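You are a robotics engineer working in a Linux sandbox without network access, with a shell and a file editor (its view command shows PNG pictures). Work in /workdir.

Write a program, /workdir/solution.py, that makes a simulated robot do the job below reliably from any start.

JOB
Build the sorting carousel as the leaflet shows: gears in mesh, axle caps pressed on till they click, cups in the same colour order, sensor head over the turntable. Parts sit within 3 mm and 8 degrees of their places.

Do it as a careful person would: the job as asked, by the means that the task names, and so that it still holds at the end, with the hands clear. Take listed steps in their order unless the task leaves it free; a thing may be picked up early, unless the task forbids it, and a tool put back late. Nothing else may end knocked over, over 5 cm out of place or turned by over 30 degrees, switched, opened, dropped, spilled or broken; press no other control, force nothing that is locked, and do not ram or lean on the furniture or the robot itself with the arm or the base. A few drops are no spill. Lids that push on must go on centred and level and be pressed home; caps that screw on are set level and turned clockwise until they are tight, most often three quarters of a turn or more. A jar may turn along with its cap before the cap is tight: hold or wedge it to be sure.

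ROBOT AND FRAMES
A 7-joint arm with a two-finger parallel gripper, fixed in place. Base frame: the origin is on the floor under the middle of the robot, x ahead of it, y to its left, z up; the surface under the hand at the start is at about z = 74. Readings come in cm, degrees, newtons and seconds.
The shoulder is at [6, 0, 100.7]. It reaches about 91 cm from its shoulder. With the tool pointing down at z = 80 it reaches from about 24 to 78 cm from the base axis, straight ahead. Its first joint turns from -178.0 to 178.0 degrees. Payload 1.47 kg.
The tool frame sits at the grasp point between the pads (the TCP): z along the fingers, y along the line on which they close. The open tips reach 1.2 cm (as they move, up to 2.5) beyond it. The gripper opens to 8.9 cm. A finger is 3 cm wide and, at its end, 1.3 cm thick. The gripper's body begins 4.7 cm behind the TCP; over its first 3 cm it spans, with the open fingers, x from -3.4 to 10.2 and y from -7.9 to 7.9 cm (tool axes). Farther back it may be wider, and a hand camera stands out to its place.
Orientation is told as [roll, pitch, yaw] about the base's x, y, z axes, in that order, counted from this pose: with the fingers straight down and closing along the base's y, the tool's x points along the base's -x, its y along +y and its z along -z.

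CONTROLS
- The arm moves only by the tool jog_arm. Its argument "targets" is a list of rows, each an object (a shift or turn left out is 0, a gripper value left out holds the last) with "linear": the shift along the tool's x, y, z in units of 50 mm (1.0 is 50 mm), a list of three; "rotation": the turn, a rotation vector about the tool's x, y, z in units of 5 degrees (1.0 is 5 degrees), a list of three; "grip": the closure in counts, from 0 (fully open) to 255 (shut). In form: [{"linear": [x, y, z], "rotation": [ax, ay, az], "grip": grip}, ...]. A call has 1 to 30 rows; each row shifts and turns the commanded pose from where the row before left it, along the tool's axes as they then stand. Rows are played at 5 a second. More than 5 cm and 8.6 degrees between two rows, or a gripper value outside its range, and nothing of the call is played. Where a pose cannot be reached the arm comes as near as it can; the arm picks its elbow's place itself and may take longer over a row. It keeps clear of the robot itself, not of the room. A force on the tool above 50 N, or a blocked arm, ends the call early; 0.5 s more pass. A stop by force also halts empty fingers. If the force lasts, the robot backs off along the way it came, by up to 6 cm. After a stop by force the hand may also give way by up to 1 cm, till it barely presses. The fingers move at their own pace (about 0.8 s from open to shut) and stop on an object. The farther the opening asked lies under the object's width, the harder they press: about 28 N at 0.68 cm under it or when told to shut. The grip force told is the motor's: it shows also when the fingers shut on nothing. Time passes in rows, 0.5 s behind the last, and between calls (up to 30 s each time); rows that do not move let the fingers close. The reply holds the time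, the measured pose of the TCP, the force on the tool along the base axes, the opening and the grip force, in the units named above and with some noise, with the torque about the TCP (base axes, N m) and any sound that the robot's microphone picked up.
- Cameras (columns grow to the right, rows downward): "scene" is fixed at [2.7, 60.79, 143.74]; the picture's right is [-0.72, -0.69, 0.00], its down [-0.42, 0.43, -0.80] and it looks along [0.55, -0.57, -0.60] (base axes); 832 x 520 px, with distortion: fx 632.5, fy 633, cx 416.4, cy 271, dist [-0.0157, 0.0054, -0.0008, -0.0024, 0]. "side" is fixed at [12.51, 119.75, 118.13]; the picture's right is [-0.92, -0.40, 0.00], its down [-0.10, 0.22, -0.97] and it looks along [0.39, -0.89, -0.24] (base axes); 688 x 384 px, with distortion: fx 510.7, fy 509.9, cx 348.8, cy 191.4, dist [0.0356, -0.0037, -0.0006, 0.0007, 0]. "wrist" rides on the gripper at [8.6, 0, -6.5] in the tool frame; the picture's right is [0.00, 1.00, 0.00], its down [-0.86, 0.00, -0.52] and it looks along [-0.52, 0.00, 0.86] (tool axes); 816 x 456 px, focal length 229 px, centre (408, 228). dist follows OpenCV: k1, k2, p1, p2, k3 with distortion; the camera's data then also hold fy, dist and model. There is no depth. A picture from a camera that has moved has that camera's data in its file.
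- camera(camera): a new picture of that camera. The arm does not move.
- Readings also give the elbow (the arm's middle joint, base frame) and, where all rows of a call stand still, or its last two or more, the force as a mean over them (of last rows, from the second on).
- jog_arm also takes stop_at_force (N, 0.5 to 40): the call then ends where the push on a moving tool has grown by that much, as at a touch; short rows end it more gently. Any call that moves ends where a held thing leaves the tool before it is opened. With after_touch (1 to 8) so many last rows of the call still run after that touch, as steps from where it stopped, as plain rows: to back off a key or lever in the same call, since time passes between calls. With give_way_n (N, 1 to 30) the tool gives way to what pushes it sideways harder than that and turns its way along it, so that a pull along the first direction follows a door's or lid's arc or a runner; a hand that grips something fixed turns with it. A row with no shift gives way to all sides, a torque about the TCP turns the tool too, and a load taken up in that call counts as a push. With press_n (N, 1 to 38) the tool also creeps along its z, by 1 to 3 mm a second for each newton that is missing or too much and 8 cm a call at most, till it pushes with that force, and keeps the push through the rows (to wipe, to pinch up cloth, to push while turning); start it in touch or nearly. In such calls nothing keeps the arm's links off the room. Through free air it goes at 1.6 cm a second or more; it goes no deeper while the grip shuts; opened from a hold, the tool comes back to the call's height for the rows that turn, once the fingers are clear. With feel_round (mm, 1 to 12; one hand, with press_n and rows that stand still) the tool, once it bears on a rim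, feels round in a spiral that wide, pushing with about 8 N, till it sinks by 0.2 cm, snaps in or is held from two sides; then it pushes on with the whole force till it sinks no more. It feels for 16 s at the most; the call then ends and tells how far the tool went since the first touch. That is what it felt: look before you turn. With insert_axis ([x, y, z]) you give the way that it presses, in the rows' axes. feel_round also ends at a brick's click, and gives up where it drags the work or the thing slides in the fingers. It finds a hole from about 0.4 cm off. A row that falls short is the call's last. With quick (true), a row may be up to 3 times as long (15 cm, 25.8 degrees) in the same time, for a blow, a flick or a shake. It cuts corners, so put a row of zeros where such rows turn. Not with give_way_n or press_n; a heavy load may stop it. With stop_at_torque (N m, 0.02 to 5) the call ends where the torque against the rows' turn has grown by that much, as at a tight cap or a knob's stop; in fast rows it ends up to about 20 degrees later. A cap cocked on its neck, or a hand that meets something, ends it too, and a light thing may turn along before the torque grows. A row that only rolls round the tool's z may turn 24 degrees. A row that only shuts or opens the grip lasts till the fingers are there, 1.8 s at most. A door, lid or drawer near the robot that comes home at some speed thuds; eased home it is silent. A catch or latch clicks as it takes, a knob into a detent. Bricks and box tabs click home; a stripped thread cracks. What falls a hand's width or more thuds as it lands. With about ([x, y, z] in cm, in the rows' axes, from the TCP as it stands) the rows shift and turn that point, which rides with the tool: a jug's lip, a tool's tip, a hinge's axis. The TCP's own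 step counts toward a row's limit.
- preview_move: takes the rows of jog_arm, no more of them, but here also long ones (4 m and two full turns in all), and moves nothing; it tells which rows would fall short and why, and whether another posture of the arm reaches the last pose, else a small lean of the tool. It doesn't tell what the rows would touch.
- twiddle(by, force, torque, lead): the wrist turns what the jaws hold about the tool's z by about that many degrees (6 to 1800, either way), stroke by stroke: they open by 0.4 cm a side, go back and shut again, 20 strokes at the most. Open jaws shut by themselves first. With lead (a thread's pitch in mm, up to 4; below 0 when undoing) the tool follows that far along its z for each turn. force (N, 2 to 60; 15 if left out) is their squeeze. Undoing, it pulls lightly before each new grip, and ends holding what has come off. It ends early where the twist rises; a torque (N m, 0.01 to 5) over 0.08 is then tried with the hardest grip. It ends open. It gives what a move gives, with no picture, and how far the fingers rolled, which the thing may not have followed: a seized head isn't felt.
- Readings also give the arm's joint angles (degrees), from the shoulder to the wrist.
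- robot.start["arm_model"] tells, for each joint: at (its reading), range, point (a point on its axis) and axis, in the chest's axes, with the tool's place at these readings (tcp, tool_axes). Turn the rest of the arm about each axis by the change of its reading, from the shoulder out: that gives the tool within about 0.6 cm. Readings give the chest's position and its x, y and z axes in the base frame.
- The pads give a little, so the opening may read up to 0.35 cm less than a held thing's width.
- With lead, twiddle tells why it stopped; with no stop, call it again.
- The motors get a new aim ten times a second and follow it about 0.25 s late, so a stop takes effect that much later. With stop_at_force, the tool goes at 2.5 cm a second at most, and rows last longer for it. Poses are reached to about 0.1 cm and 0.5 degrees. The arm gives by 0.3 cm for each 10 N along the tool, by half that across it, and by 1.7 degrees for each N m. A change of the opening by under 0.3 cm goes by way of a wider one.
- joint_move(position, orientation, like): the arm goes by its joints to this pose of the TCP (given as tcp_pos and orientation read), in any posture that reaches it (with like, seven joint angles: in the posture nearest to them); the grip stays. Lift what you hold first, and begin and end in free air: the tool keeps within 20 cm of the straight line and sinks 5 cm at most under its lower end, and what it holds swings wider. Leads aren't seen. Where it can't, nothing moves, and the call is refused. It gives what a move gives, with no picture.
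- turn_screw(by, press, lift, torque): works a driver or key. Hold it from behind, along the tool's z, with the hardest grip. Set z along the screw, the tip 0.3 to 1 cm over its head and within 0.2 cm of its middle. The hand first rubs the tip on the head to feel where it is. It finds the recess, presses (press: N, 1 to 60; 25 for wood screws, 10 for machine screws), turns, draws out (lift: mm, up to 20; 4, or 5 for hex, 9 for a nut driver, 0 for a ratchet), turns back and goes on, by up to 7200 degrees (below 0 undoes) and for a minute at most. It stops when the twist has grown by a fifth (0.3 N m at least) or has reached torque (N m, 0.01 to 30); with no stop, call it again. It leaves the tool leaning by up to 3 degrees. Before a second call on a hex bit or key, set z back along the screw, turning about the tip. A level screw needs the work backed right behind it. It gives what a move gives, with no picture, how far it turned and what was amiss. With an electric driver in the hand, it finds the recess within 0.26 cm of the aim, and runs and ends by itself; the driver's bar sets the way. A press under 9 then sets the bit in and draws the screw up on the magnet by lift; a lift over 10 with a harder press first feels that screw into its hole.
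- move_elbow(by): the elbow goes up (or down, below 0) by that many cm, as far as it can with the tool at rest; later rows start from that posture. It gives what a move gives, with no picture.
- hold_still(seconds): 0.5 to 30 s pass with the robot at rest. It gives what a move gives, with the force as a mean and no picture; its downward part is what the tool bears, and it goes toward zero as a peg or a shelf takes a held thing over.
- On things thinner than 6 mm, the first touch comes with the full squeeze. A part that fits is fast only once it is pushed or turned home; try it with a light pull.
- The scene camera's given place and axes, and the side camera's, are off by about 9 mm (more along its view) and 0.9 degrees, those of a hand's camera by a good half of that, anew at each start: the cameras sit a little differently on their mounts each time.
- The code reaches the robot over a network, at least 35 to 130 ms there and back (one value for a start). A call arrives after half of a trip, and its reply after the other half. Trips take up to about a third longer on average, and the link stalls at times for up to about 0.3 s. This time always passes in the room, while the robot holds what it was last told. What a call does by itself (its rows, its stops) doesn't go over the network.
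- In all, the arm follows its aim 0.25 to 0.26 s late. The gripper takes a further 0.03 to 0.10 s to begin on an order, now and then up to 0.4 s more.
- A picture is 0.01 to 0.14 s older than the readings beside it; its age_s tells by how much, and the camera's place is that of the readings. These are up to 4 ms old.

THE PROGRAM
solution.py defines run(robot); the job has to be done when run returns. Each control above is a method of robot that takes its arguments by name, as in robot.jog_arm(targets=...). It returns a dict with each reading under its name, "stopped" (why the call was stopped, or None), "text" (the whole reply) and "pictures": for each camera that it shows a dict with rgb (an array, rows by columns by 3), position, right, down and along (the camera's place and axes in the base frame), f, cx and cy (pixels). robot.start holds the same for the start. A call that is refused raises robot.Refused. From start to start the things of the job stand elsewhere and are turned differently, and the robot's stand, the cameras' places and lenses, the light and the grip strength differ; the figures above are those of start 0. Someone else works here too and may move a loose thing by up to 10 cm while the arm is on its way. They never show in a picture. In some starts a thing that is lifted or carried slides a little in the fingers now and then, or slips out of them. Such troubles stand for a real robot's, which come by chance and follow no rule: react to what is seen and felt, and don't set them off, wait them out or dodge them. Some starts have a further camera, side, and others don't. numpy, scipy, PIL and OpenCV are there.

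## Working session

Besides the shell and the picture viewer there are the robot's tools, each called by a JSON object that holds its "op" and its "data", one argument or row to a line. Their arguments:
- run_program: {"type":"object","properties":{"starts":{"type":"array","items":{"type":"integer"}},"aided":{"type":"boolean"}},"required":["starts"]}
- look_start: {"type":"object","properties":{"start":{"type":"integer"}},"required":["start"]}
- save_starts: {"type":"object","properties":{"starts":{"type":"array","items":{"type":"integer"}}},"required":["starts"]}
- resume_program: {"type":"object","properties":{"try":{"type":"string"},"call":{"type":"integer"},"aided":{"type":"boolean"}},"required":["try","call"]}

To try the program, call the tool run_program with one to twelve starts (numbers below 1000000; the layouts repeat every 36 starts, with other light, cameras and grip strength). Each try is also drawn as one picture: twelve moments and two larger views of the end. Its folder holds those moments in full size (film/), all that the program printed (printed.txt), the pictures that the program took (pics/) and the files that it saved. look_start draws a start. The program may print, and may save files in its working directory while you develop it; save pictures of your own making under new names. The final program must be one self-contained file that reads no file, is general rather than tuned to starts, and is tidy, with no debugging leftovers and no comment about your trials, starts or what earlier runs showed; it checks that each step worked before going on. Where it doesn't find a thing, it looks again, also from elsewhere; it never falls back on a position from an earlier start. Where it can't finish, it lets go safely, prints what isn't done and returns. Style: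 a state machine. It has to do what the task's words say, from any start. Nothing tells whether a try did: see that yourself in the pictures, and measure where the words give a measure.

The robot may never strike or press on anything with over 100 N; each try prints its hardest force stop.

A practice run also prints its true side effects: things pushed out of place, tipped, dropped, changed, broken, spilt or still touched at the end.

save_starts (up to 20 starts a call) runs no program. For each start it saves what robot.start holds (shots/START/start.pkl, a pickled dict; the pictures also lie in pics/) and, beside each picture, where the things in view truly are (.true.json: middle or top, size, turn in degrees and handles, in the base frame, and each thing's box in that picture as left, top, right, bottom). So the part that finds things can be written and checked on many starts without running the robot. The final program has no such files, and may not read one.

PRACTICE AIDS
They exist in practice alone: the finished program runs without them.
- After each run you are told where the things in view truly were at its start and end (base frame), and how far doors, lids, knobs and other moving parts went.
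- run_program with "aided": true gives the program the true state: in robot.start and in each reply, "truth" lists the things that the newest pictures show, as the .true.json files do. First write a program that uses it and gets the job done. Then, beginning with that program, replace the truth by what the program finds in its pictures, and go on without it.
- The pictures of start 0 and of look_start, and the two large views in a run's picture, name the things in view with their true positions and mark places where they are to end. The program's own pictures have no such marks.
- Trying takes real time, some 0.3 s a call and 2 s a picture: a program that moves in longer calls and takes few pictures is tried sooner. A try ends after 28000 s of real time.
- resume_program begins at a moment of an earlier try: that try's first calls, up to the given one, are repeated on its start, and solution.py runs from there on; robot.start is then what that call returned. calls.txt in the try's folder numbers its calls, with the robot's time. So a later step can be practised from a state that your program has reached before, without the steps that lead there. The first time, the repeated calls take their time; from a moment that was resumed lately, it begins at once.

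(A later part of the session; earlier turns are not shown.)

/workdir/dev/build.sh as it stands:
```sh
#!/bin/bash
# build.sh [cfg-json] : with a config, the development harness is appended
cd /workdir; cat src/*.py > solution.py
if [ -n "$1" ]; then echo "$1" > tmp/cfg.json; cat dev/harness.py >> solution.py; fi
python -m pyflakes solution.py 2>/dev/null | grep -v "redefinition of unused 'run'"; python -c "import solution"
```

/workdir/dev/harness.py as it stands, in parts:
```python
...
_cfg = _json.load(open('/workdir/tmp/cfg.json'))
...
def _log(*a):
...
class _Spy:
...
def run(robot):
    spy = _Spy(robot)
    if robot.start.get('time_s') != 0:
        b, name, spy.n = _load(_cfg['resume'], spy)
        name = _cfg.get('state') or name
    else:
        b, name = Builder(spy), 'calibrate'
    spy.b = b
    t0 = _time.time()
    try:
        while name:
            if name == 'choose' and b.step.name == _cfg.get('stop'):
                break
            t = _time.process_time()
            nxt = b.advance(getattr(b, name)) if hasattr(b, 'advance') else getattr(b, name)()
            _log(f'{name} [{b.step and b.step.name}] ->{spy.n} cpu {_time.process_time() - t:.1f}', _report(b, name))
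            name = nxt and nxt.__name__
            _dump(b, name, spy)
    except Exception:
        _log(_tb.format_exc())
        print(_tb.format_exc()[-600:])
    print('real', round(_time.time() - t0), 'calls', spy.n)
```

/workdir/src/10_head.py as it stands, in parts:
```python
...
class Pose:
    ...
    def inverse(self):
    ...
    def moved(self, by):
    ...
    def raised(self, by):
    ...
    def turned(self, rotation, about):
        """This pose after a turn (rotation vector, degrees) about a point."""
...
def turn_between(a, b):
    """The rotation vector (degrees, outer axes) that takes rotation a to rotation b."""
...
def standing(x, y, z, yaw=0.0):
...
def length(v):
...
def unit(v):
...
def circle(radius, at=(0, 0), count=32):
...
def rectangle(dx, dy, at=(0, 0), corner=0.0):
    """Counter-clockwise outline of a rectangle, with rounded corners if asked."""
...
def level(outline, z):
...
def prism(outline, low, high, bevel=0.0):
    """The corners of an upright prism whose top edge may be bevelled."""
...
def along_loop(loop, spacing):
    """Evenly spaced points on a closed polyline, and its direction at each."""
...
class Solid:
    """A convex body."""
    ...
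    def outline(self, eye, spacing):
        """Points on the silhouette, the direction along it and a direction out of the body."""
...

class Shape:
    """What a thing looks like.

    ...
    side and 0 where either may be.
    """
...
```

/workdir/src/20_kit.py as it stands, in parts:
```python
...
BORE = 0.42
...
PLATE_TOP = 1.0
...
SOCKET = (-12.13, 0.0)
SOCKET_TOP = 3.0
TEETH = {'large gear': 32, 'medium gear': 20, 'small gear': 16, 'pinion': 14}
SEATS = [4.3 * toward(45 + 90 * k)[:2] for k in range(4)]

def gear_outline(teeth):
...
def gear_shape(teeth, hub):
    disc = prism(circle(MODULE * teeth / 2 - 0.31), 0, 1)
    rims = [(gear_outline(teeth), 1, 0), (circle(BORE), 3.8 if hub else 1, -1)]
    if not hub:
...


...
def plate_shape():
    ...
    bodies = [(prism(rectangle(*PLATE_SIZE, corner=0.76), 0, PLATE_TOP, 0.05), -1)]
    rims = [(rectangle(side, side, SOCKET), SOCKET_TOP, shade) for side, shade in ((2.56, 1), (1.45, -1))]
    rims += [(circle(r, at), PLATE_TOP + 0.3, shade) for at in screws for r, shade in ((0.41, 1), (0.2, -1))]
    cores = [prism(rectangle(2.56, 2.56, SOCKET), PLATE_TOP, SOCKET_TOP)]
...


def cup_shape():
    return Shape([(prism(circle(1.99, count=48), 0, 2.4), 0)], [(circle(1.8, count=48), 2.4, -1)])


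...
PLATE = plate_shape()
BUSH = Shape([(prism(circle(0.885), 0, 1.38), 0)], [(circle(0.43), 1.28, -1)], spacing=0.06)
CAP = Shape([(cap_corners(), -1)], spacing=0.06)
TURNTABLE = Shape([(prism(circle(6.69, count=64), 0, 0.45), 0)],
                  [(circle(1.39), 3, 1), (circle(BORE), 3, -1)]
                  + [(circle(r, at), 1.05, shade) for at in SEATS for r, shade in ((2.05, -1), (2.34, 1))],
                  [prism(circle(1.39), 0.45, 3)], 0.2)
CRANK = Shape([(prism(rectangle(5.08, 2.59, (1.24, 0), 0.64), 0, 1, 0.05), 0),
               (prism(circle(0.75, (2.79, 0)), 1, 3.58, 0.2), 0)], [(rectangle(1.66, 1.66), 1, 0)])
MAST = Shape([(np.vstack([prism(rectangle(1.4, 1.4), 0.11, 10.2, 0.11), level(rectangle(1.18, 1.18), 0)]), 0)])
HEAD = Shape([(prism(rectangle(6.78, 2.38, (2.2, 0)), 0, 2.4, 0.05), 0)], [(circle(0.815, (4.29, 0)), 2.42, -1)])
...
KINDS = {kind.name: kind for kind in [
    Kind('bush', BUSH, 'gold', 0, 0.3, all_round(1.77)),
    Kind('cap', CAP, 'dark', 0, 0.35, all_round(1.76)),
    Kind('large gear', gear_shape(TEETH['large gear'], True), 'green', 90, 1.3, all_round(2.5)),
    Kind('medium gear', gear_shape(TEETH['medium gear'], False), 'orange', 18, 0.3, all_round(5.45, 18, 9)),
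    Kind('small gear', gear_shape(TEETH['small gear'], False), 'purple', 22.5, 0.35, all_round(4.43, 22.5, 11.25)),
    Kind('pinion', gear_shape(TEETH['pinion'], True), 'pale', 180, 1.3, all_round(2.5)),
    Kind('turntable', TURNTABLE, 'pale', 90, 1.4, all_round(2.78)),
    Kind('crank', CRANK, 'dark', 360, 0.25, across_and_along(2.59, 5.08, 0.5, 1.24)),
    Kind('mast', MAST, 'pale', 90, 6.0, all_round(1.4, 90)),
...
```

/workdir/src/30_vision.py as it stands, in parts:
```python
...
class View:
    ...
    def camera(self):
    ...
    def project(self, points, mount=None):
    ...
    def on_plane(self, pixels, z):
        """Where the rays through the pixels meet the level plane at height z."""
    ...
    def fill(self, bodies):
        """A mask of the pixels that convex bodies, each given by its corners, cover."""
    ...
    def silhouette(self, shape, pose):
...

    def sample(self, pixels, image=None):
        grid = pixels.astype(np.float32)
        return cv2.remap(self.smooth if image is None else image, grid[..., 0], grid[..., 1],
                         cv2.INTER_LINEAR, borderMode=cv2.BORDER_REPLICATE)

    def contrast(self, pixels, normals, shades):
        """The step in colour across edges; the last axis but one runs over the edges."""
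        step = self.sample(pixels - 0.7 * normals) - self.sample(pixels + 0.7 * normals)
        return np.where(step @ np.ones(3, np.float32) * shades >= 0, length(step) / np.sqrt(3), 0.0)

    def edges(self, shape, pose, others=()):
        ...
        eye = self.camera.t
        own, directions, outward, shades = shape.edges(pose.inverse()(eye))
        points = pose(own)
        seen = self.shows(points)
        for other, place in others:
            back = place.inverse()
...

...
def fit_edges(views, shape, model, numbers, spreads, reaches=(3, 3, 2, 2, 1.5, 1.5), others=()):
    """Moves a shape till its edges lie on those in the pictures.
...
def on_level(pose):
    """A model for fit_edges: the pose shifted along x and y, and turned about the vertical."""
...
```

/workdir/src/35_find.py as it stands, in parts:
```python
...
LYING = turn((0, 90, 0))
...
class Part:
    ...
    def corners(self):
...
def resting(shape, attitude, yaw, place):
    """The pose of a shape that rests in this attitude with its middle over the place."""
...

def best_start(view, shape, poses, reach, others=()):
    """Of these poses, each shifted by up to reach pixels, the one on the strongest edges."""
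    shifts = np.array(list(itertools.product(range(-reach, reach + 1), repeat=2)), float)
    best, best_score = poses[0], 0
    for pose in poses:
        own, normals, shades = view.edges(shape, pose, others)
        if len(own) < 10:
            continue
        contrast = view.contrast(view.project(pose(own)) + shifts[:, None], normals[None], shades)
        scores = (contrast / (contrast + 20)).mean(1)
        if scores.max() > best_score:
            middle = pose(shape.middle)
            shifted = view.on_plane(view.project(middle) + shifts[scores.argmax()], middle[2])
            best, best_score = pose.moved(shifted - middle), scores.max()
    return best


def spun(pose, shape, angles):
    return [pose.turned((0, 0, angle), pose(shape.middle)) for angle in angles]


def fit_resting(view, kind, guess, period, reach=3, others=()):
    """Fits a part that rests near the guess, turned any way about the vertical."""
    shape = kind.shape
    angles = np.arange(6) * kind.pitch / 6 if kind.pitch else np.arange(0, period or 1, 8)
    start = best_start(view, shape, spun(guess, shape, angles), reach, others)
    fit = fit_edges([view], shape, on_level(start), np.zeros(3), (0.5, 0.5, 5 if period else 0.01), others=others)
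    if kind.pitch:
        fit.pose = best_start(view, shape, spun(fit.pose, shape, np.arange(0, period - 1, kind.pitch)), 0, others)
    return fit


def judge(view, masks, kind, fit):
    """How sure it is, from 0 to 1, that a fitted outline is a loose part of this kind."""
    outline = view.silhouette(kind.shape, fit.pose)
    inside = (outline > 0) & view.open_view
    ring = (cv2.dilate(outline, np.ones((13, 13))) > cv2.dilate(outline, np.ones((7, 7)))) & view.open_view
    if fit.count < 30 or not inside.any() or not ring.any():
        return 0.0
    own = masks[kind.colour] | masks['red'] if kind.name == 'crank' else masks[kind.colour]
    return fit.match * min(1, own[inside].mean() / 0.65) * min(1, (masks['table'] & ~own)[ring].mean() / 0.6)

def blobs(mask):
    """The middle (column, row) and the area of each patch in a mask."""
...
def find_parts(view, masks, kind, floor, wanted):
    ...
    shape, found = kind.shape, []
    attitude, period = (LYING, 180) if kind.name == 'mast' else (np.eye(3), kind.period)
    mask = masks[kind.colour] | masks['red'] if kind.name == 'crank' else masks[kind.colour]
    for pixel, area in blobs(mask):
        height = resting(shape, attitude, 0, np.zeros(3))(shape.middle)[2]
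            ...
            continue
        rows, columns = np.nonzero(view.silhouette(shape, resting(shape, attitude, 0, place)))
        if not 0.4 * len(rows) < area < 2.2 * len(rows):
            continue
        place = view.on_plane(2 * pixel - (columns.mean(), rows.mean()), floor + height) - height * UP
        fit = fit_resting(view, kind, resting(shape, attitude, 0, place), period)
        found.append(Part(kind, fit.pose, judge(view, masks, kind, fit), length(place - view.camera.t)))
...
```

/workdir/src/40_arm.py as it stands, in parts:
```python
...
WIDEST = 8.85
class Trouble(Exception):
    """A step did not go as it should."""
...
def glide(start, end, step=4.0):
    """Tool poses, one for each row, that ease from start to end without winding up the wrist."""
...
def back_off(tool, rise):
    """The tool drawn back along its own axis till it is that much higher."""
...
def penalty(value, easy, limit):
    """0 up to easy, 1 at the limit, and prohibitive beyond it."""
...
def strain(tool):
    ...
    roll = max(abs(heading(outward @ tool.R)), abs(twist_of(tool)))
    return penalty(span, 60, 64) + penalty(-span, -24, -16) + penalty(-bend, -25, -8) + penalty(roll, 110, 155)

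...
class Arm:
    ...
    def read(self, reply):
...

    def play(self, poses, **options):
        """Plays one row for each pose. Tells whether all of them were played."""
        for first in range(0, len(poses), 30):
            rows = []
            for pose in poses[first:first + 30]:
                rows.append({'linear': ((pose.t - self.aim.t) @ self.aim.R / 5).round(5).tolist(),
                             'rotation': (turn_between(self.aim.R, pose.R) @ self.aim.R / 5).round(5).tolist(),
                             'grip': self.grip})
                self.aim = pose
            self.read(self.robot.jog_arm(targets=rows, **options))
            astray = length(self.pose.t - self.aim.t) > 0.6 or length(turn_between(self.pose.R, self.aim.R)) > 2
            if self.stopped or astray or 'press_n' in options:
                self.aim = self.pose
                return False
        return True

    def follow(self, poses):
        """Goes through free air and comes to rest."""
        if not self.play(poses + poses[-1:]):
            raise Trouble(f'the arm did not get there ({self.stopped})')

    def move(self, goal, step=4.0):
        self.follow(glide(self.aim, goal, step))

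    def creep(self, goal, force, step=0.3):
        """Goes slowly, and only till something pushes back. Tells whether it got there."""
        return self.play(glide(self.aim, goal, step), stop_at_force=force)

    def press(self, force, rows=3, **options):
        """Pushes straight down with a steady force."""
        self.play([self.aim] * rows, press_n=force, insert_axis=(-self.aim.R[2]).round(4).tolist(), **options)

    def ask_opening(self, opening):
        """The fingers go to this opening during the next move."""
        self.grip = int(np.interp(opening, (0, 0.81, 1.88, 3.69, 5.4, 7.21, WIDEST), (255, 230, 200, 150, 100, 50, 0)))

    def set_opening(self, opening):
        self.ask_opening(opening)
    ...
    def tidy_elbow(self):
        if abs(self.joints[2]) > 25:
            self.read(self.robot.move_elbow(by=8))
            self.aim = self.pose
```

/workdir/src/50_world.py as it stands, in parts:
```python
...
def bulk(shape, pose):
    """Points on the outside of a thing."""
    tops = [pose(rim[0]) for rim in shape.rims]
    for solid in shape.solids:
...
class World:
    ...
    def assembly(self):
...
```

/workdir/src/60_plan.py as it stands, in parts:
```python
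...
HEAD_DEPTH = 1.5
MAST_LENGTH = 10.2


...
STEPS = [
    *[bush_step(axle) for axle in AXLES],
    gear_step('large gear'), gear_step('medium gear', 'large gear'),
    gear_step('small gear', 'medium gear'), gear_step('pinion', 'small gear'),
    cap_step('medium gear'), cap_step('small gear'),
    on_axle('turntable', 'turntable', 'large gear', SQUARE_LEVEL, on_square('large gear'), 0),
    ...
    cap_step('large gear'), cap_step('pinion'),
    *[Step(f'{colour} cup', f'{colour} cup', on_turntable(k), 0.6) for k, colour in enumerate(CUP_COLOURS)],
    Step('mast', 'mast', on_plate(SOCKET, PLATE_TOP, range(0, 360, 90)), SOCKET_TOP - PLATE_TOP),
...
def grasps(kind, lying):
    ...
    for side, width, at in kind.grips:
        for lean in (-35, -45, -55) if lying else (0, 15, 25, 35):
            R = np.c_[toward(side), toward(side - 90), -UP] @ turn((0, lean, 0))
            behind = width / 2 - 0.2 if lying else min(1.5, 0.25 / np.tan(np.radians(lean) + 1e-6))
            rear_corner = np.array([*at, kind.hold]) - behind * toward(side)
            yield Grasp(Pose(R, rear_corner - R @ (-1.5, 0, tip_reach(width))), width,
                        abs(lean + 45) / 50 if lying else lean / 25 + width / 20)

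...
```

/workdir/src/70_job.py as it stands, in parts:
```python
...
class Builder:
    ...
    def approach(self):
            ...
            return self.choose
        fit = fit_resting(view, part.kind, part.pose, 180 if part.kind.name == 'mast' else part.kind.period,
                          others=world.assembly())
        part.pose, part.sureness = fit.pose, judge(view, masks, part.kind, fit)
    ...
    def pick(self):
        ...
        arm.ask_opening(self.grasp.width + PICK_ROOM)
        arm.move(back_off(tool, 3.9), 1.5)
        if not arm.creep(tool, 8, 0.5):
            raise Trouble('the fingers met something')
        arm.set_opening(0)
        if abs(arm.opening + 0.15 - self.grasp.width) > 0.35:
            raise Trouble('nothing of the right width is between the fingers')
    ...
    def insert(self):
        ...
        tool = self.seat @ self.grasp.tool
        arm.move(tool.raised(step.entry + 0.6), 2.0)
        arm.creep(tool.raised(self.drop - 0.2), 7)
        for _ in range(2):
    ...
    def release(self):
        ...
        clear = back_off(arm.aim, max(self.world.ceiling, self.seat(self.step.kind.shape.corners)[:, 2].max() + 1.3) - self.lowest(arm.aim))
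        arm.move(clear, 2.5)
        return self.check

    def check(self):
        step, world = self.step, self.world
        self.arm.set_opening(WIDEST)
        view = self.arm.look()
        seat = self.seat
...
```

View /workdir/tmp/a.png

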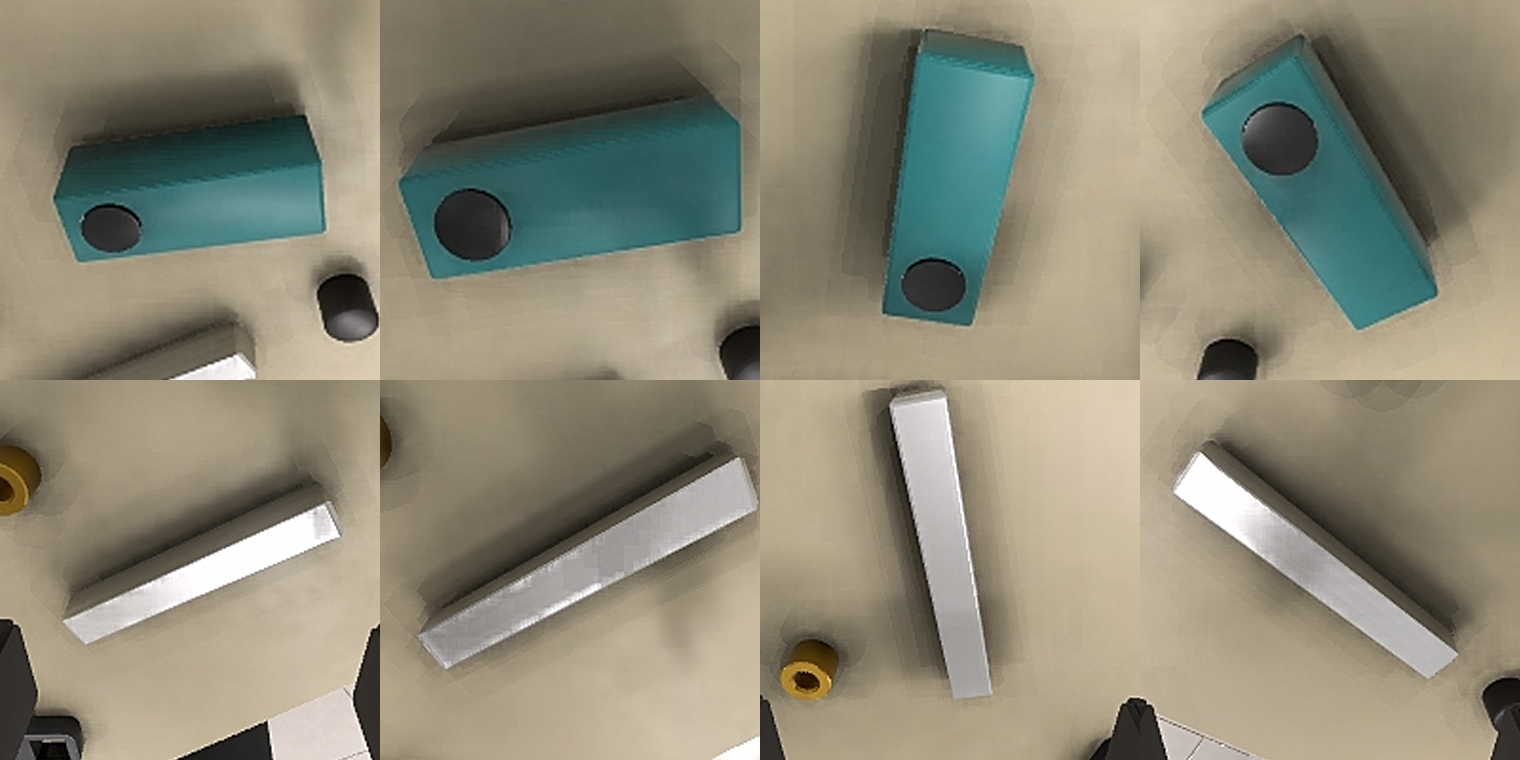

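```bash
cd /workdir && python - <<'E'
s=open('src/10_head.py').read()
a=s.index('class Shape:')
s=s[:a]+'''class Rim:
    """The edge round a flat face; the loop runs counter-clockwise as seen from outside."""

    def __init__(self, loop, shade, spacing):
        self.points, self.directions = along_loop(loop, min(spacing, np.ptp(loop, axis=0).max() / 10))
        self.normal, self.shade = unit(np.cross(loop, np.roll(loop, -1, 0)).sum(0)), shade
        self.outward = np.cross(self.directions, self.normal)


class Shape:
    """What a thing looks like.

    bodies: (corners, shade) of convex bodies whose silhouettes show;
    rims: (loop, shade) of faces whose edges show when the face is seen squarely enough (facing);
    cores: further bodies, which only hide what is behind them.
    A shade is 1 where the inside of an edge is the brighter side, -1 where it is the darker
    side and 0 where either may be.
    """

    def __init__(self, bodies, rims=(), cores=(), spacing=0.1, facing=0.1):
        self.bodies = [(Solid(corners), shade) for corners, shade in bodies]
        self.solids = [solid for solid, _ in self.bodies] + [Solid(corners) for corners in cores]
        self.rims = [Rim(loop, shade, spacing) for loop, shade in rims]
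        self.spacing, self.facing = spacing, facing
        self.corners = np.vstack([solid.corners for solid in self.solids] + [rim.points for rim in self.rims])
        self.middle = (self.corners.min(0) + self.corners.max(0)).round(2) / 2
        self.inner = np.ptp(self.corners[:, :2], axis=0).min() / 2

    def edges(self, eye):
        """Points, directions, outward directions and shades of the edges seen from the eye."""
        found = [(*solid.outline(eye, self.spacing), shade, np.zeros(3)) for solid, shade in self.bodies]
        found += [(rim.points, rim.directions, rim.outward, rim.shade, rim.normal) for rim in self.rims
                  if rim.normal @ unit(eye - rim.points[0]) > self.facing]
        if not found:
            return np.zeros((3, 0, 3)).tolist() + [np.zeros(0)]
        points, directions, outward = (np.vstack([edge[k] for edge in found]) for k in range(3))
        shades = np.concatenate([np.full(len(edge[0]), edge[3]) for edge in found])
        seen = ~self.hides(np.vstack([edge[0] + 0.15 * edge[4] for edge in found]), eye)
        return points[seen], directions[seen], outward[seen], shades[seen]

    def hides(self, points, eye, grow=-0.03):
        return np.any([solid.hides(points, eye, grow) for solid in self.solids], axis=0)
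'''
s=s.replace("return np.zeros((3, 0, 3)).tolist() + [np.zeros(0)]","return *np.zeros((3, 0, 3)), np.zeros(0)")
open('src/10_head.py','w').write(s)

s=open('src/20_kit.py').read()
s=s.replace("rims = [(gear_outline(teeth), 1, 0), (circle(BORE), 3.8 if hub else 1, -1)]","rims = [(level(gear_outline(teeth), 1), 0), (level(circle(BORE), 3.8 if hub else 1), -1)]")
s=s.replace("rims = [(rectangle(side, side, SOCKET), SOCKET_TOP, shade) for","rims = [(level(rectangle(side, side, SOCKET), SOCKET_TOP), shade) for")
s=s.replace("rims += [(circle(r, at), PLATE_TOP + 0.3, shade) for","rims += [(level(circle(r, at), PLATE_TOP + 0.3), shade) for")
s=s.replace("[(circle(1.8, count=48), 2.4, -1)])","[(level(circle(1.8, count=48), 2.4), -1)])")
s=s.replace("[(circle(0.43), 1.28, -1)]","[(level(circle(0.43), 1.28), 0)]")
s=s.replace("[(circle(1.39), 3, 1), (circle(BORE), 3, -1)]","[(level(circle(1.39), 3), 1), (level(circle(BORE), 3), -1)]")
s=s.replace("+ [(circle(r, at), 1.05, shade) for","+ [(level(circle(r, at), 1.05), shade) for")
s=s.replace("[(rectangle(1.66, 1.66), 1, 0)])","[(level(rectangle(1.66, 1.66), 1), 0)])")
a=s.index("MAST = Shape"); b=s.index("CUP_COLOURS")
s=s[:a]+'''MAST_FACE = np.array([(0.7, -0.68, 0.08), (0.7, 0.68, 0.08), (0.7, 0.68, 10.12), (0.7, -0.68, 10.12)])
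MAST = Shape([], [(standing(0, 0, 0, yaw)(MAST_FACE), 0) for yaw in range(0, 360, 90)],
             [prism(rectangle(1.4, 1.4), 0, MAST_LENGTH)], facing=0.55)
HEAD = Shape([(prism(rectangle(6.78, 2.38, (2.2, 0), 0.1), 0, 2.4, 0.08), 0)], [(level(circle(0.815, (4.29, 0)), 2.42), -1)])
'''+s[b:]
s=s.replace("SOCKET_TOP = 3.0\n","SOCKET_TOP = 3.0\nMAST_LENGTH = 10.2\n")
s=s.replace("'gold', 0, 0.3,","'gold', 0, 0.2,").replace("'dark', 0, 0.35,","'dark', 0, 0.25,").replace("'orange', 18, 0.3,","'orange', 18, 0.12,").replace("22.5, 0.35,","22.5, 0.12,").replace("'dark', 360, 0.25,","'dark', 360, 0.15,")
open('src/20_kit.py','w').write(s)

s=open('src/30_vision.py').read()
s=s.replace('''    def contrast(self, pixels, normals, shades):
        """The step in colour across edges; the last axis but one runs over the edges."""
        step = self.sample(pixels - 0.7 * normals) - self.sample(pixels + 0.7 * normals)''','''    def contrast(self, pixels, normals, shades, span=0.7):
        """The step in colour across edges; the last axis but one runs over the edges."""
        step = self.sample(pixels - span * normals) - self.sample(pixels + span * normals)''')
s=s.replace('''    def sample(self, pixels, image=None):
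        grid = pixels.astype(np.float32)
        return cv2.remap(self.smooth if image is None else image, grid[..., 0], grid[..., 1],
                         cv2.INTER_LINEAR, borderMode=cv2.BORDER_REPLICATE)''','''    def sample(self, pixels):
        grid = pixels.astype(np.float32)
        return cv2.remap(self.smooth, grid[..., 0], grid[..., 1], cv2.INTER_LINEAR, borderMode=cv2.BORDER_REPLICATE)''')
s=s.replace('''        own, directions, outward, shades = shape.edges(pose.inverse()(eye))
''','''        own, directions, outward, shades = shape.edges(pose.inverse()(eye))
        if not len(own):
            return own, np.zeros((0, 2)), shades
''')
open('src/30_vision.py','w').write(s)

s=open('src/35_find.py').read()
a=s.index('def best_start'); b=s.index('def blobs')
s=s[:a]+'''def best_start(view, shape, poses, reach, others=()):
    """Of these poses, each shifted by up to reach cm, the one on the strongest edges."""
    stride = max(1.0, reach / 3 * view.focal / length(poses[0](shape.middle) - view.camera.t))
    shifts = stride * np.array(list(itertools.product(range(-3, 4) if reach else [0], repeat=2)))
    best, best_score = poses[0], 0
    for pose in poses:
        own, normals, shades = view.edges(shape, pose, others)
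        if len(own) < 10:
            continue
        contrast = view.contrast(view.project(pose(own)) + shifts[:, None], normals[None], shades, 0.7 * stride)
        scores = (contrast / (contrast + 20)).mean(1)
        if scores.max() > best_score:
            middle = pose(shape.middle)
            shifted = view.on_plane(view.project(middle) + shifts[scores.argmax()], middle[2])
            best, best_score = pose.moved(shifted - middle), scores.max()
    return best


def spun(pose, shape, angles):
    return [pose.turned((0, 0, angle), pose(shape.middle)) for angle in angles]


def fit_resting(view, kind, guess, others=()):
    """Fits a part that rests near the guess, turned any way about the vertical."""
    shape, upright = kind.shape, guess.R[2, 2] > 0.9
    period = kind.period if upright else 180 if kind.name == 'mast' else 360

    def refined(start):
        return fit_edges([view], shape, on_level(start), np.zeros(3), (0.5, 0.5, 5 if period else 0.01), others=others)

    angles = np.arange(6) * kind.pitch / 6 if kind.pitch and upright else np.arange(0, min(period, 180) or 1, 6)
    halves = (0, 180) if period == 360 else (0,)
    fit = max((refined(best_start(view, shape, spun(guess, shape, angles + half), 0.25 if kind.pitch else 0.5, others))
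               for half in halves), key=lambda fit: fit.match)
    if kind.pitch and upright:
        fit.pose = best_start(view, shape, spun(fit.pose, shape, np.arange(0, period - 1, kind.pitch)), 0, others)
    return fit


def judge(view, masks, kind, fit):
    """How sure it is, from 0 to 1, that a fitted outline is a loose part of this kind."""
    inside = (view.silhouette(kind.shape, fit.pose) > 0) & view.open_view
    hull = view.fill([fit.pose(kind.shape.corners)])
    ring = (cv2.dilate(hull, np.ones((17, 17))) > cv2.dilate(hull, np.ones((9, 9)))) & view.open_view
    if fit.count < 30 or not inside.any() or not ring.any():
        return 0.0
    own = mask_of(kind, masks)
    return fit.match * min(1, own[inside].mean() / 0.6) * min(1, masks['table'][ring].mean() / 0.5)


def mask_of(kind, masks):
    return masks['dark'] | masks['red'] if kind.name == 'crank' else masks[kind.colour]


'''+s[b:]
s=s.replace('''    attitude, period = (LYING, 180) if kind.name == 'mast' else (np.eye(3), kind.period)
    mask = masks[kind.colour] | masks['red'] if kind.name == 'crank' else masks[kind.colour]
    for pixel, area in blobs(mask):''','''    attitude = LYING if kind.name == 'mast' else np.eye(3)
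    for pixel, area in blobs(mask_of(kind, masks)):''')
s=s.replace("resting(shape, attitude, 0, place), period)","resting(shape, attitude, 0, place))")
s=s.replace("if not 0.4 * len(rows) < area","if not 0.35 * len(rows) < area")
open('src/35_find.py','w').write(s)

s=open('src/50_world.py').read()
s=s.replace("tops = [pose(rim[0]) for rim in shape.rims]","tops = [pose(rim.points) for rim in shape.rims]")
open('src/50_world.py','w').write(s)

s=open('src/40_arm.py').read()
a=s.index("    def play(self"); b=s.index("    def press(")
s=s[:a]+'''    def play(self, poses, **options):
        """Plays one row for each pose. Tells whether all of them were played."""
        for first in range(0, len(poses), 30):
            rows, way = [], length(poses[-1].t - self.aim.t)
            for pose in poses[first:first + 30]:
                rows.append({'linear': ((pose.t - self.aim.t) @ self.aim.R / 5).round(5).tolist(),
                             'rotation': (turn_between(self.aim.R, pose.R) @ self.aim.R / 5).round(5).tolist(),
                             'grip': self.grip})
                self.aim = pose
            self.read(self.robot.jog_arm(targets=rows, **options))
            miss, slant = self.pose.t - self.aim.t, turn_between(self.aim.R, self.pose.R)
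            if self.stopped or length(miss) > 0.9 or length(slant) > 2.5 or 'press_n' in options:
                self.aim = self.pose
                return False
            if length(self.force) < 3 and way > 0.01:
                self.aim = self.aim.turned(0.3 * slant, self.aim.t).moved(0.55 * miss)
        return True

    def follow(self, poses):
        """Goes through free air and comes to rest."""
        if not self.play(poses + poses[-1:]):
            raise Trouble(f'the arm did not get there ({self.stopped})')

    def move(self, goal, step=4.0):
        self.follow(glide(self.aim, goal, step))

    def settle(self, goal, within=0.08):
        """Corrects a small miss."""
        for _ in range(4):
            if length(self.pose.t - goal.t) > within and length(self.force) < 3:
                self.play(glide(self.aim, goal, 0.2))

    def creep(self, goal, force, step=0.3):
        """Goes slowly, and only till something pushes back. Tells whether it got there."""
        return self.play(glide(self.aim, goal, step), stop_at_force=force)

'''+s[b:]
s=s.replace('''        if abs(self.joints[2]) > 25:
            self.read(self.robot.move_elbow(by=8))
            self.aim = self.pose''','''        if abs(self.joints[2]) > 45:
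            self.read(self.robot.move_elbow(by=8))''')
s=s.replace("penalty(span, 60, 64)","penalty(span, 61.5, 64.2)")
open('src/40_arm.py','w').write(s)

s=open('src/60_plan.py').read()
s=s.replace("MAST_LENGTH = 10.2\n","")
s=s.replace("else (0, 15, 25, 35):","else (0, 10, 17, 24, 30, 36, 43):")
s=s.replace("min(1.5, 0.25 / np.tan(np.radians(lean) + 1e-6))","min(1.5, 0.25 / np.tan(np.radians(lean) + 1e-6))")
s=s.replace("else lean / 25 + width / 20)","else lean / 25 + (lean / 25) ** 2 + width / 20)")
open('src/60_plan.py','w').write(s)

s=open('src/70_job.py').read()
s=s.replace('''        fit = fit_resting(view, part.kind, part.pose, 180 if part.kind.name == 'mast' else part.kind.period,
                          others=world.assembly())''','''        fit = fit_resting(view, part.kind, part.pose, world.assembly())''')
s=s.replace('''        arm.move(back_off(tool, 3.9), 1.5)
        if not arm.creep(tool, 8, 0.5):
            raise Trouble('the fingers met something')
''','''        arm.move(back_off(tool, 3.9), 1.5)
        if not arm.creep(tool, 8, 0.5):
            raise Trouble('the fingers met something')
        arm.settle(tool, 0.1)
''')
s=s.replace('''        arm.move(tool.raised(step.entry + 0.6), 2.0)
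''','''        arm.move(tool.raised(step.entry + 0.45), 1.5)
        arm.settle(tool.raised(step.entry + 0.45))
''')
s=s.replace("self.arm.set_opening(WIDEST)\n        view","view")
s=s.replace("        arm.move(clear, 2.5)\n","        arm.move(clear, 2.5)\n        arm.set_opening(WIDEST)\n")
open('src/70_job.py','w').write(s)
E
dev/build.sh '{"stop":"red cup","resume":"/workdir/runs/008_start0/s094.pkl"}'; python dev/test_start.py 2>&1 | head -5 | cut -c1-250; head -3 runs/008_start0/calls.txt | cut -c1-200; sed -n 94,96p runs/008_start0/calls.txt | cut -c1-200
```

```text
0 [66.5 -0.5 74. ] 87 0.5 6.8 good 16 / 16 min (0.67, 'sensor head') caps [1.0, 0.88, 1.0, 1.0] false [('pinion', 0.48, [51.0, 23.0]), ('crank', 0.51, [34.0, 21.0]), ('mast', 0.73, [53.0, 23.0]), ('mast', 0.54, [53.0, 19.0]), ('mast', 0.6, [54.0, 10.
1 [ 64.5 -10.5  74. ] 93 0.8 5.6 good 12 / 15 min (0.46, 'yellow cup') caps [0.61, 0.62, 0.56] false [('turntable', 0.56, [30.0, -11.0]), ('mast', 0.53, [-7.0, 5.0]), ('mast', 0.48, [52.0, -10.0]), ('mast', 0.54, [-39.0, -15.0])]
2 [60.5 -6.  74. ] 87 0.7 6.1 good 15 / 16 min (0.54, 'large gear') caps [0.99, 0.74, 0.64, 0.71] false [('crank', 0.51, [26.0, -10.0]), ('mast', 0.57, [54.0, 9.0]), ('mast', 0.55, [14.0, -2.0])]
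3 [ 61.5 -11.   74. ] 87 0.4 5.8 good 16 / 16 min (0.65, 'pinion') caps [1.0, 1.0, 1.0, 0.58, 1.0] false [('medium gear', 0.47, [39.0, -24.0]), ('mast', 0.58, [53.0, 23.0]), ('mast', 0.46, [53.0, 19.0]), ('mast', 0.76, [54.0, 10.0]), ('mast', 0.67, [
4 [66.5  4.5 74. ] 87 0.7 6.3 good 16 / 16 min (0.69, 'red cup') caps [1.0, 1.0, 1.0, 1.0] false []
1 4.2 s joint_move
2 6.4 s jog_arm
3 6.5 s camera
94 209.3 s camera
95 213.5 s jog_arm
96 213.5 s camera
```

{"op": "resume_program", "data": {
  "try": "008_start0",
  "call": 94
}}

```text
start 0: the program ran to its end; ended at 203 s after 1 calls; force stops 0; side effects: none; picture: runs/009_start0/film.png
truly, at the start (base frame, cm): large gear middle [63.1, -28.8, 75.9], turned -1.0 degrees; medium gear middle [73.4, -34.4, 74.5], turned -95.0 degrees; small gear middle [46.6, -9.2, 74.5], turned -72.0 degrees; pinion middle [65.9, -38.2, 75.9], turned -69.0 degrees; brass bush middle [54.5, -29.3, 74.7], turned 117.0 degrees; brass bush middle [79.8, 10.4, 74.7], turned 117.0 degrees; brass bush middle [72.9, -23.3, 74.7], turned 71.0 degrees; brass bush middle [76.6, -18.4, 74.7], turned -8.0 degrees; turntable middle [75.2, 31.9, 75.5], turned -71.0 degrees; red sorting cup middle [47.0, 35.0, 75.2], turned 2.0 degrees; green sorting cup middle [44.1, 21.8, 75.2], turned 76.0 degrees; blue sorting cup middle [53.8, 19.9, 75.2], turned -96.0 degrees; yellow sorting cup middle [59.1, 28.8, 75.2], turned 43.0 degrees; crank handle middle [44.7, -19.2, 75.8], turned 55.0 degrees; square mast middle [48.4, -31.9, 74.7], turned -7.0 degrees; sensor head middle [54.8, -40.2, 75.2], turned 61.0 degrees
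truly, at the end (base frame, cm): large gear middle [63.1, -28.8, 75.9], turned -1.0 degrees; medium gear middle [73.4, -34.4, 74.5], turned -95.0 degrees; small gear middle [46.6, -9.2, 74.5], turned -72.0 degrees; pinion middle [65.9, -38.2, 75.9], turned -69.0 degrees; brass bush middle [54.5, -29.3, 74.7], turned 117.0 degrees; brass bush middle [66.0, 3.2, 75.7], turned -163.0 degrees; brass bush middle [72.9, -23.3, 74.7], turned 71.0 degrees; brass bush middle [64.0, -3.0, 75.7], turned 55.0 degrees; turntable middle [75.2, 31.9, 75.5], turned -71.0 degrees; red sorting cup middle [47.0, 35.0, 75.2], turned 2.0 degrees; green sorting cup middle [44.1, 21.8, 75.2], turned 76.0 degrees; blue sorting cup middle [53.8, 19.9, 75.2], turned -96.0 degrees; yellow sorting cup middle [59.1, 28.8, 75.2], turned 43.0 degrees; crank handle middle [44.7, -19.2, 75.8], turned 55.0 degrees; square mast middle [48.4, -31.9, 74.7], turned -7.0 degrees; sensor head middle [54.8, -40.2, 75.2], turned 61.0 degrees
 name)) if hasattr(b, 'advance') else getattr(b, name)()
                                                                    ~~~~~~~~~~~~~~~~^^
  File "solution.py", line 1177, in approach
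    self.travel(self.over(tool))
    ~~~~~~~~~~~^^^^^^^^^^^^^^^^^
  File "solution.py", line 1113, in travel
    self.arm.follow(up + [self.aloft(pose) for pose in across] + down)
    ~~~~~~~~~~~~~~~^^^^^^^^^^^^^^^^^^^^^^^^^^^^^^^^^^^^^^^^^^^^^^^^^^^
  File "solution.py", line 775, in follow
    raise Trouble(f'the arm did not get there ({self.stopped})')
<run_path>.Trouble: the arm did not get there (None)

real 4 calls 95
```

```bash
cd /workdir && python - <<'E'
s=open('dev/harness.py').read()
s=s.replace('''    spy = _Spy(robot)
''','''    spy = _Spy(robot)
    only = _cfg.get('only', {}).get(_os.getcwd().split('start')[-1])
    if only:
        STEPS[:] = [s for s in STEPS if any(s.name.startswith(o) for o in only)]
    _log('began', _time.ctime())
''')
open('dev/harness.py','w').write(s)
E
dev/build.sh '{"only":{"4":["mast","sensor head","cap for the medium","bush for the medium","cap for the large"]}}'
```

```text
(no output)
```

{"op": "run_program", "data": {
  "starts": [0,4]
}}

```text
start 0: the program ran to its end; ended at 333 s after 163 calls; force stops 0; side effects: none; picture: runs/010_start0/film.png
truly, at the start (base frame, cm): large gear middle [63.1, -28.8, 75.9], turned -1.0 degrees; medium gear middle [73.4, -34.4, 74.5], turned -95.0 degrees; small gear middle [46.6, -9.2, 74.5], turned -72.0 degrees; pinion middle [65.9, -38.2, 75.9], turned -69.0 degrees; brass bush middle [54.5, -29.3, 74.7], turned 117.0 degrees; brass bush middle [79.8, 10.4, 74.7], turned 117.0 degrees; brass bush middle [72.9, -23.3, 74.7], turned 71.0 degrees; brass bush middle [76.6, -18.4, 74.7], turned -8.0 degrees; turntable middle [75.2, 31.9, 75.5], turned -71.0 degrees; red sorting cup middle [47.0, 35.0, 75.2], turned 2.0 degrees; green sorting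 cup middle [44.1, 21.8, 75.2], turned 76.0 degrees; blue sorting cup middle [53.8, 19.9, 75.2], turned -96.0 degrees; yellow sorting cup middle [59.1, 28.8, 75.2], turned 43.0 degrees; crank handle middle [44.7, -19.2, 75.8], turned 55.0 degrees; square mast middle [48.4, -31.9, 74.7], turned -7.0 degrees; sensor head middle [54.8, -40.2, 75.2], turned 61.0 degrees
truly, at the end (base frame, cm): large gear middle [66.0, 3.2, 78.3], turned 171.0 degrees; medium gear middle [64.0, -3.0, 76.9], turned -6.0 degrees; small gear middle [67.0, -6.4, 76.9], turned -67.0 degrees; pinion middle [65.3, -9.7, 78.3], turned -87.0 degrees; brass bush middle [65.2, -9.7, 75.7], turned 113.0 degrees; brass bush middle [66.0, 3.2, 75.7], turned 56.0 degrees; brass bush middle [67.0, -6.4, 75.7], turned 86.0 degrees; turntable middle [75.2, 31.9, 75.5], turned -71.0 degrees; red sorting cup middle [47.0, 35.0, 75.2], turned 2.0 degrees; green sorting cup middle [44.1, 21.8, 75.2], turned 76.0 degrees; blue sorting cup middle [53.8, 19.9, 75.2], turned -96.0 degrees; yellow sorting cup middle [59.1, 28.8, 75.2], turned 43.0 degrees; crank handle middle [44.7, -19.2, 75.8], turned 55.0 degrees; square mast middle [48.4, -31.9, 74.7], turned -7.0 degrees; sensor head middle [54.8, -40.2, 75.2], turned 61.0 degrees; axle cap middle [53.4, 10.5, 74.8], turned 60.0 degrees
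:
  File "solution.py", line 1384, in run
    nxt = b.advance(getattr(b, name)) if hasattr(b, 'advance') else getattr(b, name)()
                                                                    ~~~~~~~~~~~~~~~~^^
  File "solution.py", line 1247, in release
    arm.move(clear, 2.5)
    ~~~~~~~~^^^^^^^^^^^^
  File "solution.py", line 778, in move
    self.follow(glide(self.aim, goal, step))
    ~~~~~~~~~~~^^^^^^^^^^^^^^^^^^^^^^^^^^^^^
  File "solution.py", line 775, in follow
    raise Trouble(f'the arm did not get there ({self.stopped})')
<run_path>.Trouble: the arm did not get there (None)

real 372 calls 163

start 4: the program ran to its end; ended at 111 s after 51 calls; force stops 0; side effects: none; picture: runs/010_start4/film.png
truly, at the start (base frame, cm): large gear middle [70.9, -17.8, 75.9], turned 125.0 degrees; medium gear middle [59.4, -38.4, 74.5], turned -139.0 degrees; small gear middle [51.0, -15.0, 74.5], turned -49.0 degrees; pinion middle [65.7, -28.7, 75.9], turned 23.0 degrees; brass bush middle [54.6, -6.8, 74.7], turned 9.0 degrees; brass bush middle [49.2, 4.3, 74.7], turned 104.0 degrees; brass bush middle [52.0, -21.3, 74.7], turned 0.0 degrees; brass bush middle [44.6, -2.9, 74.7], turned 28.0 degrees; turntable middle [65.6, 29.4, 75.5], turned 1.0 degrees; red sorting cup middle [47.9, 14.0, 75.2], turned -71.0 degrees; green sorting cup middle [46.5, 43.3, 75.2], turned 119.0 degrees; blue sorting cup middle [45.9, 34.5, 75.2], turned -22.0 degrees; yellow sorting cup middle [52.9, 25.4, 75.2], turned -102.0 degrees; crank handle middle [47.9, -40.1, 75.8], turned -57.0 degrees; square mast middle [43.5, -14.6, 74.7], turned -4.0 degrees; sensor head middle [60.2, -19.2, 75.2], turned 100.0 degrees
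truly, at the end (base frame, cm): large gear middle [70.9, -17.8, 75.9], turned 125.0 degrees; medium gear middle [59.4, -38.4, 74.5], turned -139.0 degrees; small gear middle [51.0, -15.0, 74.5], turned -49.0 degrees; pinion middle [65.7, -28.7, 75.9], turned 23.0 degrees; brass bush middle [64.0, 2.0, 75.7], turned -55.0 degrees; brass bush middle [49.2, 4.3, 74.7], turned 104.0 degrees; brass bush middle [52.0, -21.3, 74.7], turned 0.0 degrees; brass bush middle [44.6, -2.9, 74.7], turned 28.0 degrees; turntable middle [65.6, 29.4, 75.5], turned 1.0 degrees; red sorting cup middle [47.9, 14.0, 75.2], turned -71.0 degrees; green sorting cup middle [46.5, 43.3, 75.2], turned 119.0 degrees; blue sorting cup middle [45.9, 34.5, 75.2], turned -22.0 degrees; yellow sorting cup middle [52.9, 25.4, 75.2], turned -102.0 degrees; crank handle middle [47.9, -40.1, 75.8], turned -57.0 degrees; square mast middle [43.5, -14.6, 74.7], turned -4.0 degrees; sensor head middle [60.2, -19.2, 75.2], turned 100.0 degrees
:
  File "solution.py", line 1384, in run
    nxt = b.advance(getattr(b, name)) if hasattr(b, 'advance') else getattr(b, name)()
                                                                    ~~~~~~~~~~~~~~~~^^
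  File "solution.py", line 1247, in release
    arm.move(clear, 2.5)
    ~~~~~~~~^^^^^^^^^^^^
  File "solution.py", line 778, in move
    self.follow(glide(self.aim, goal, step))
    ~~~~~~~~~~~^^^^^^^^^^^^^^^^^^^^^^^^^^^^^
  File "solution.py", line 775, in follow
    raise Trouble(f'the arm did not get there ({self.stopped})')
<run_path>.Trouble: the arm did not get there (None)

real 114 calls 51
```

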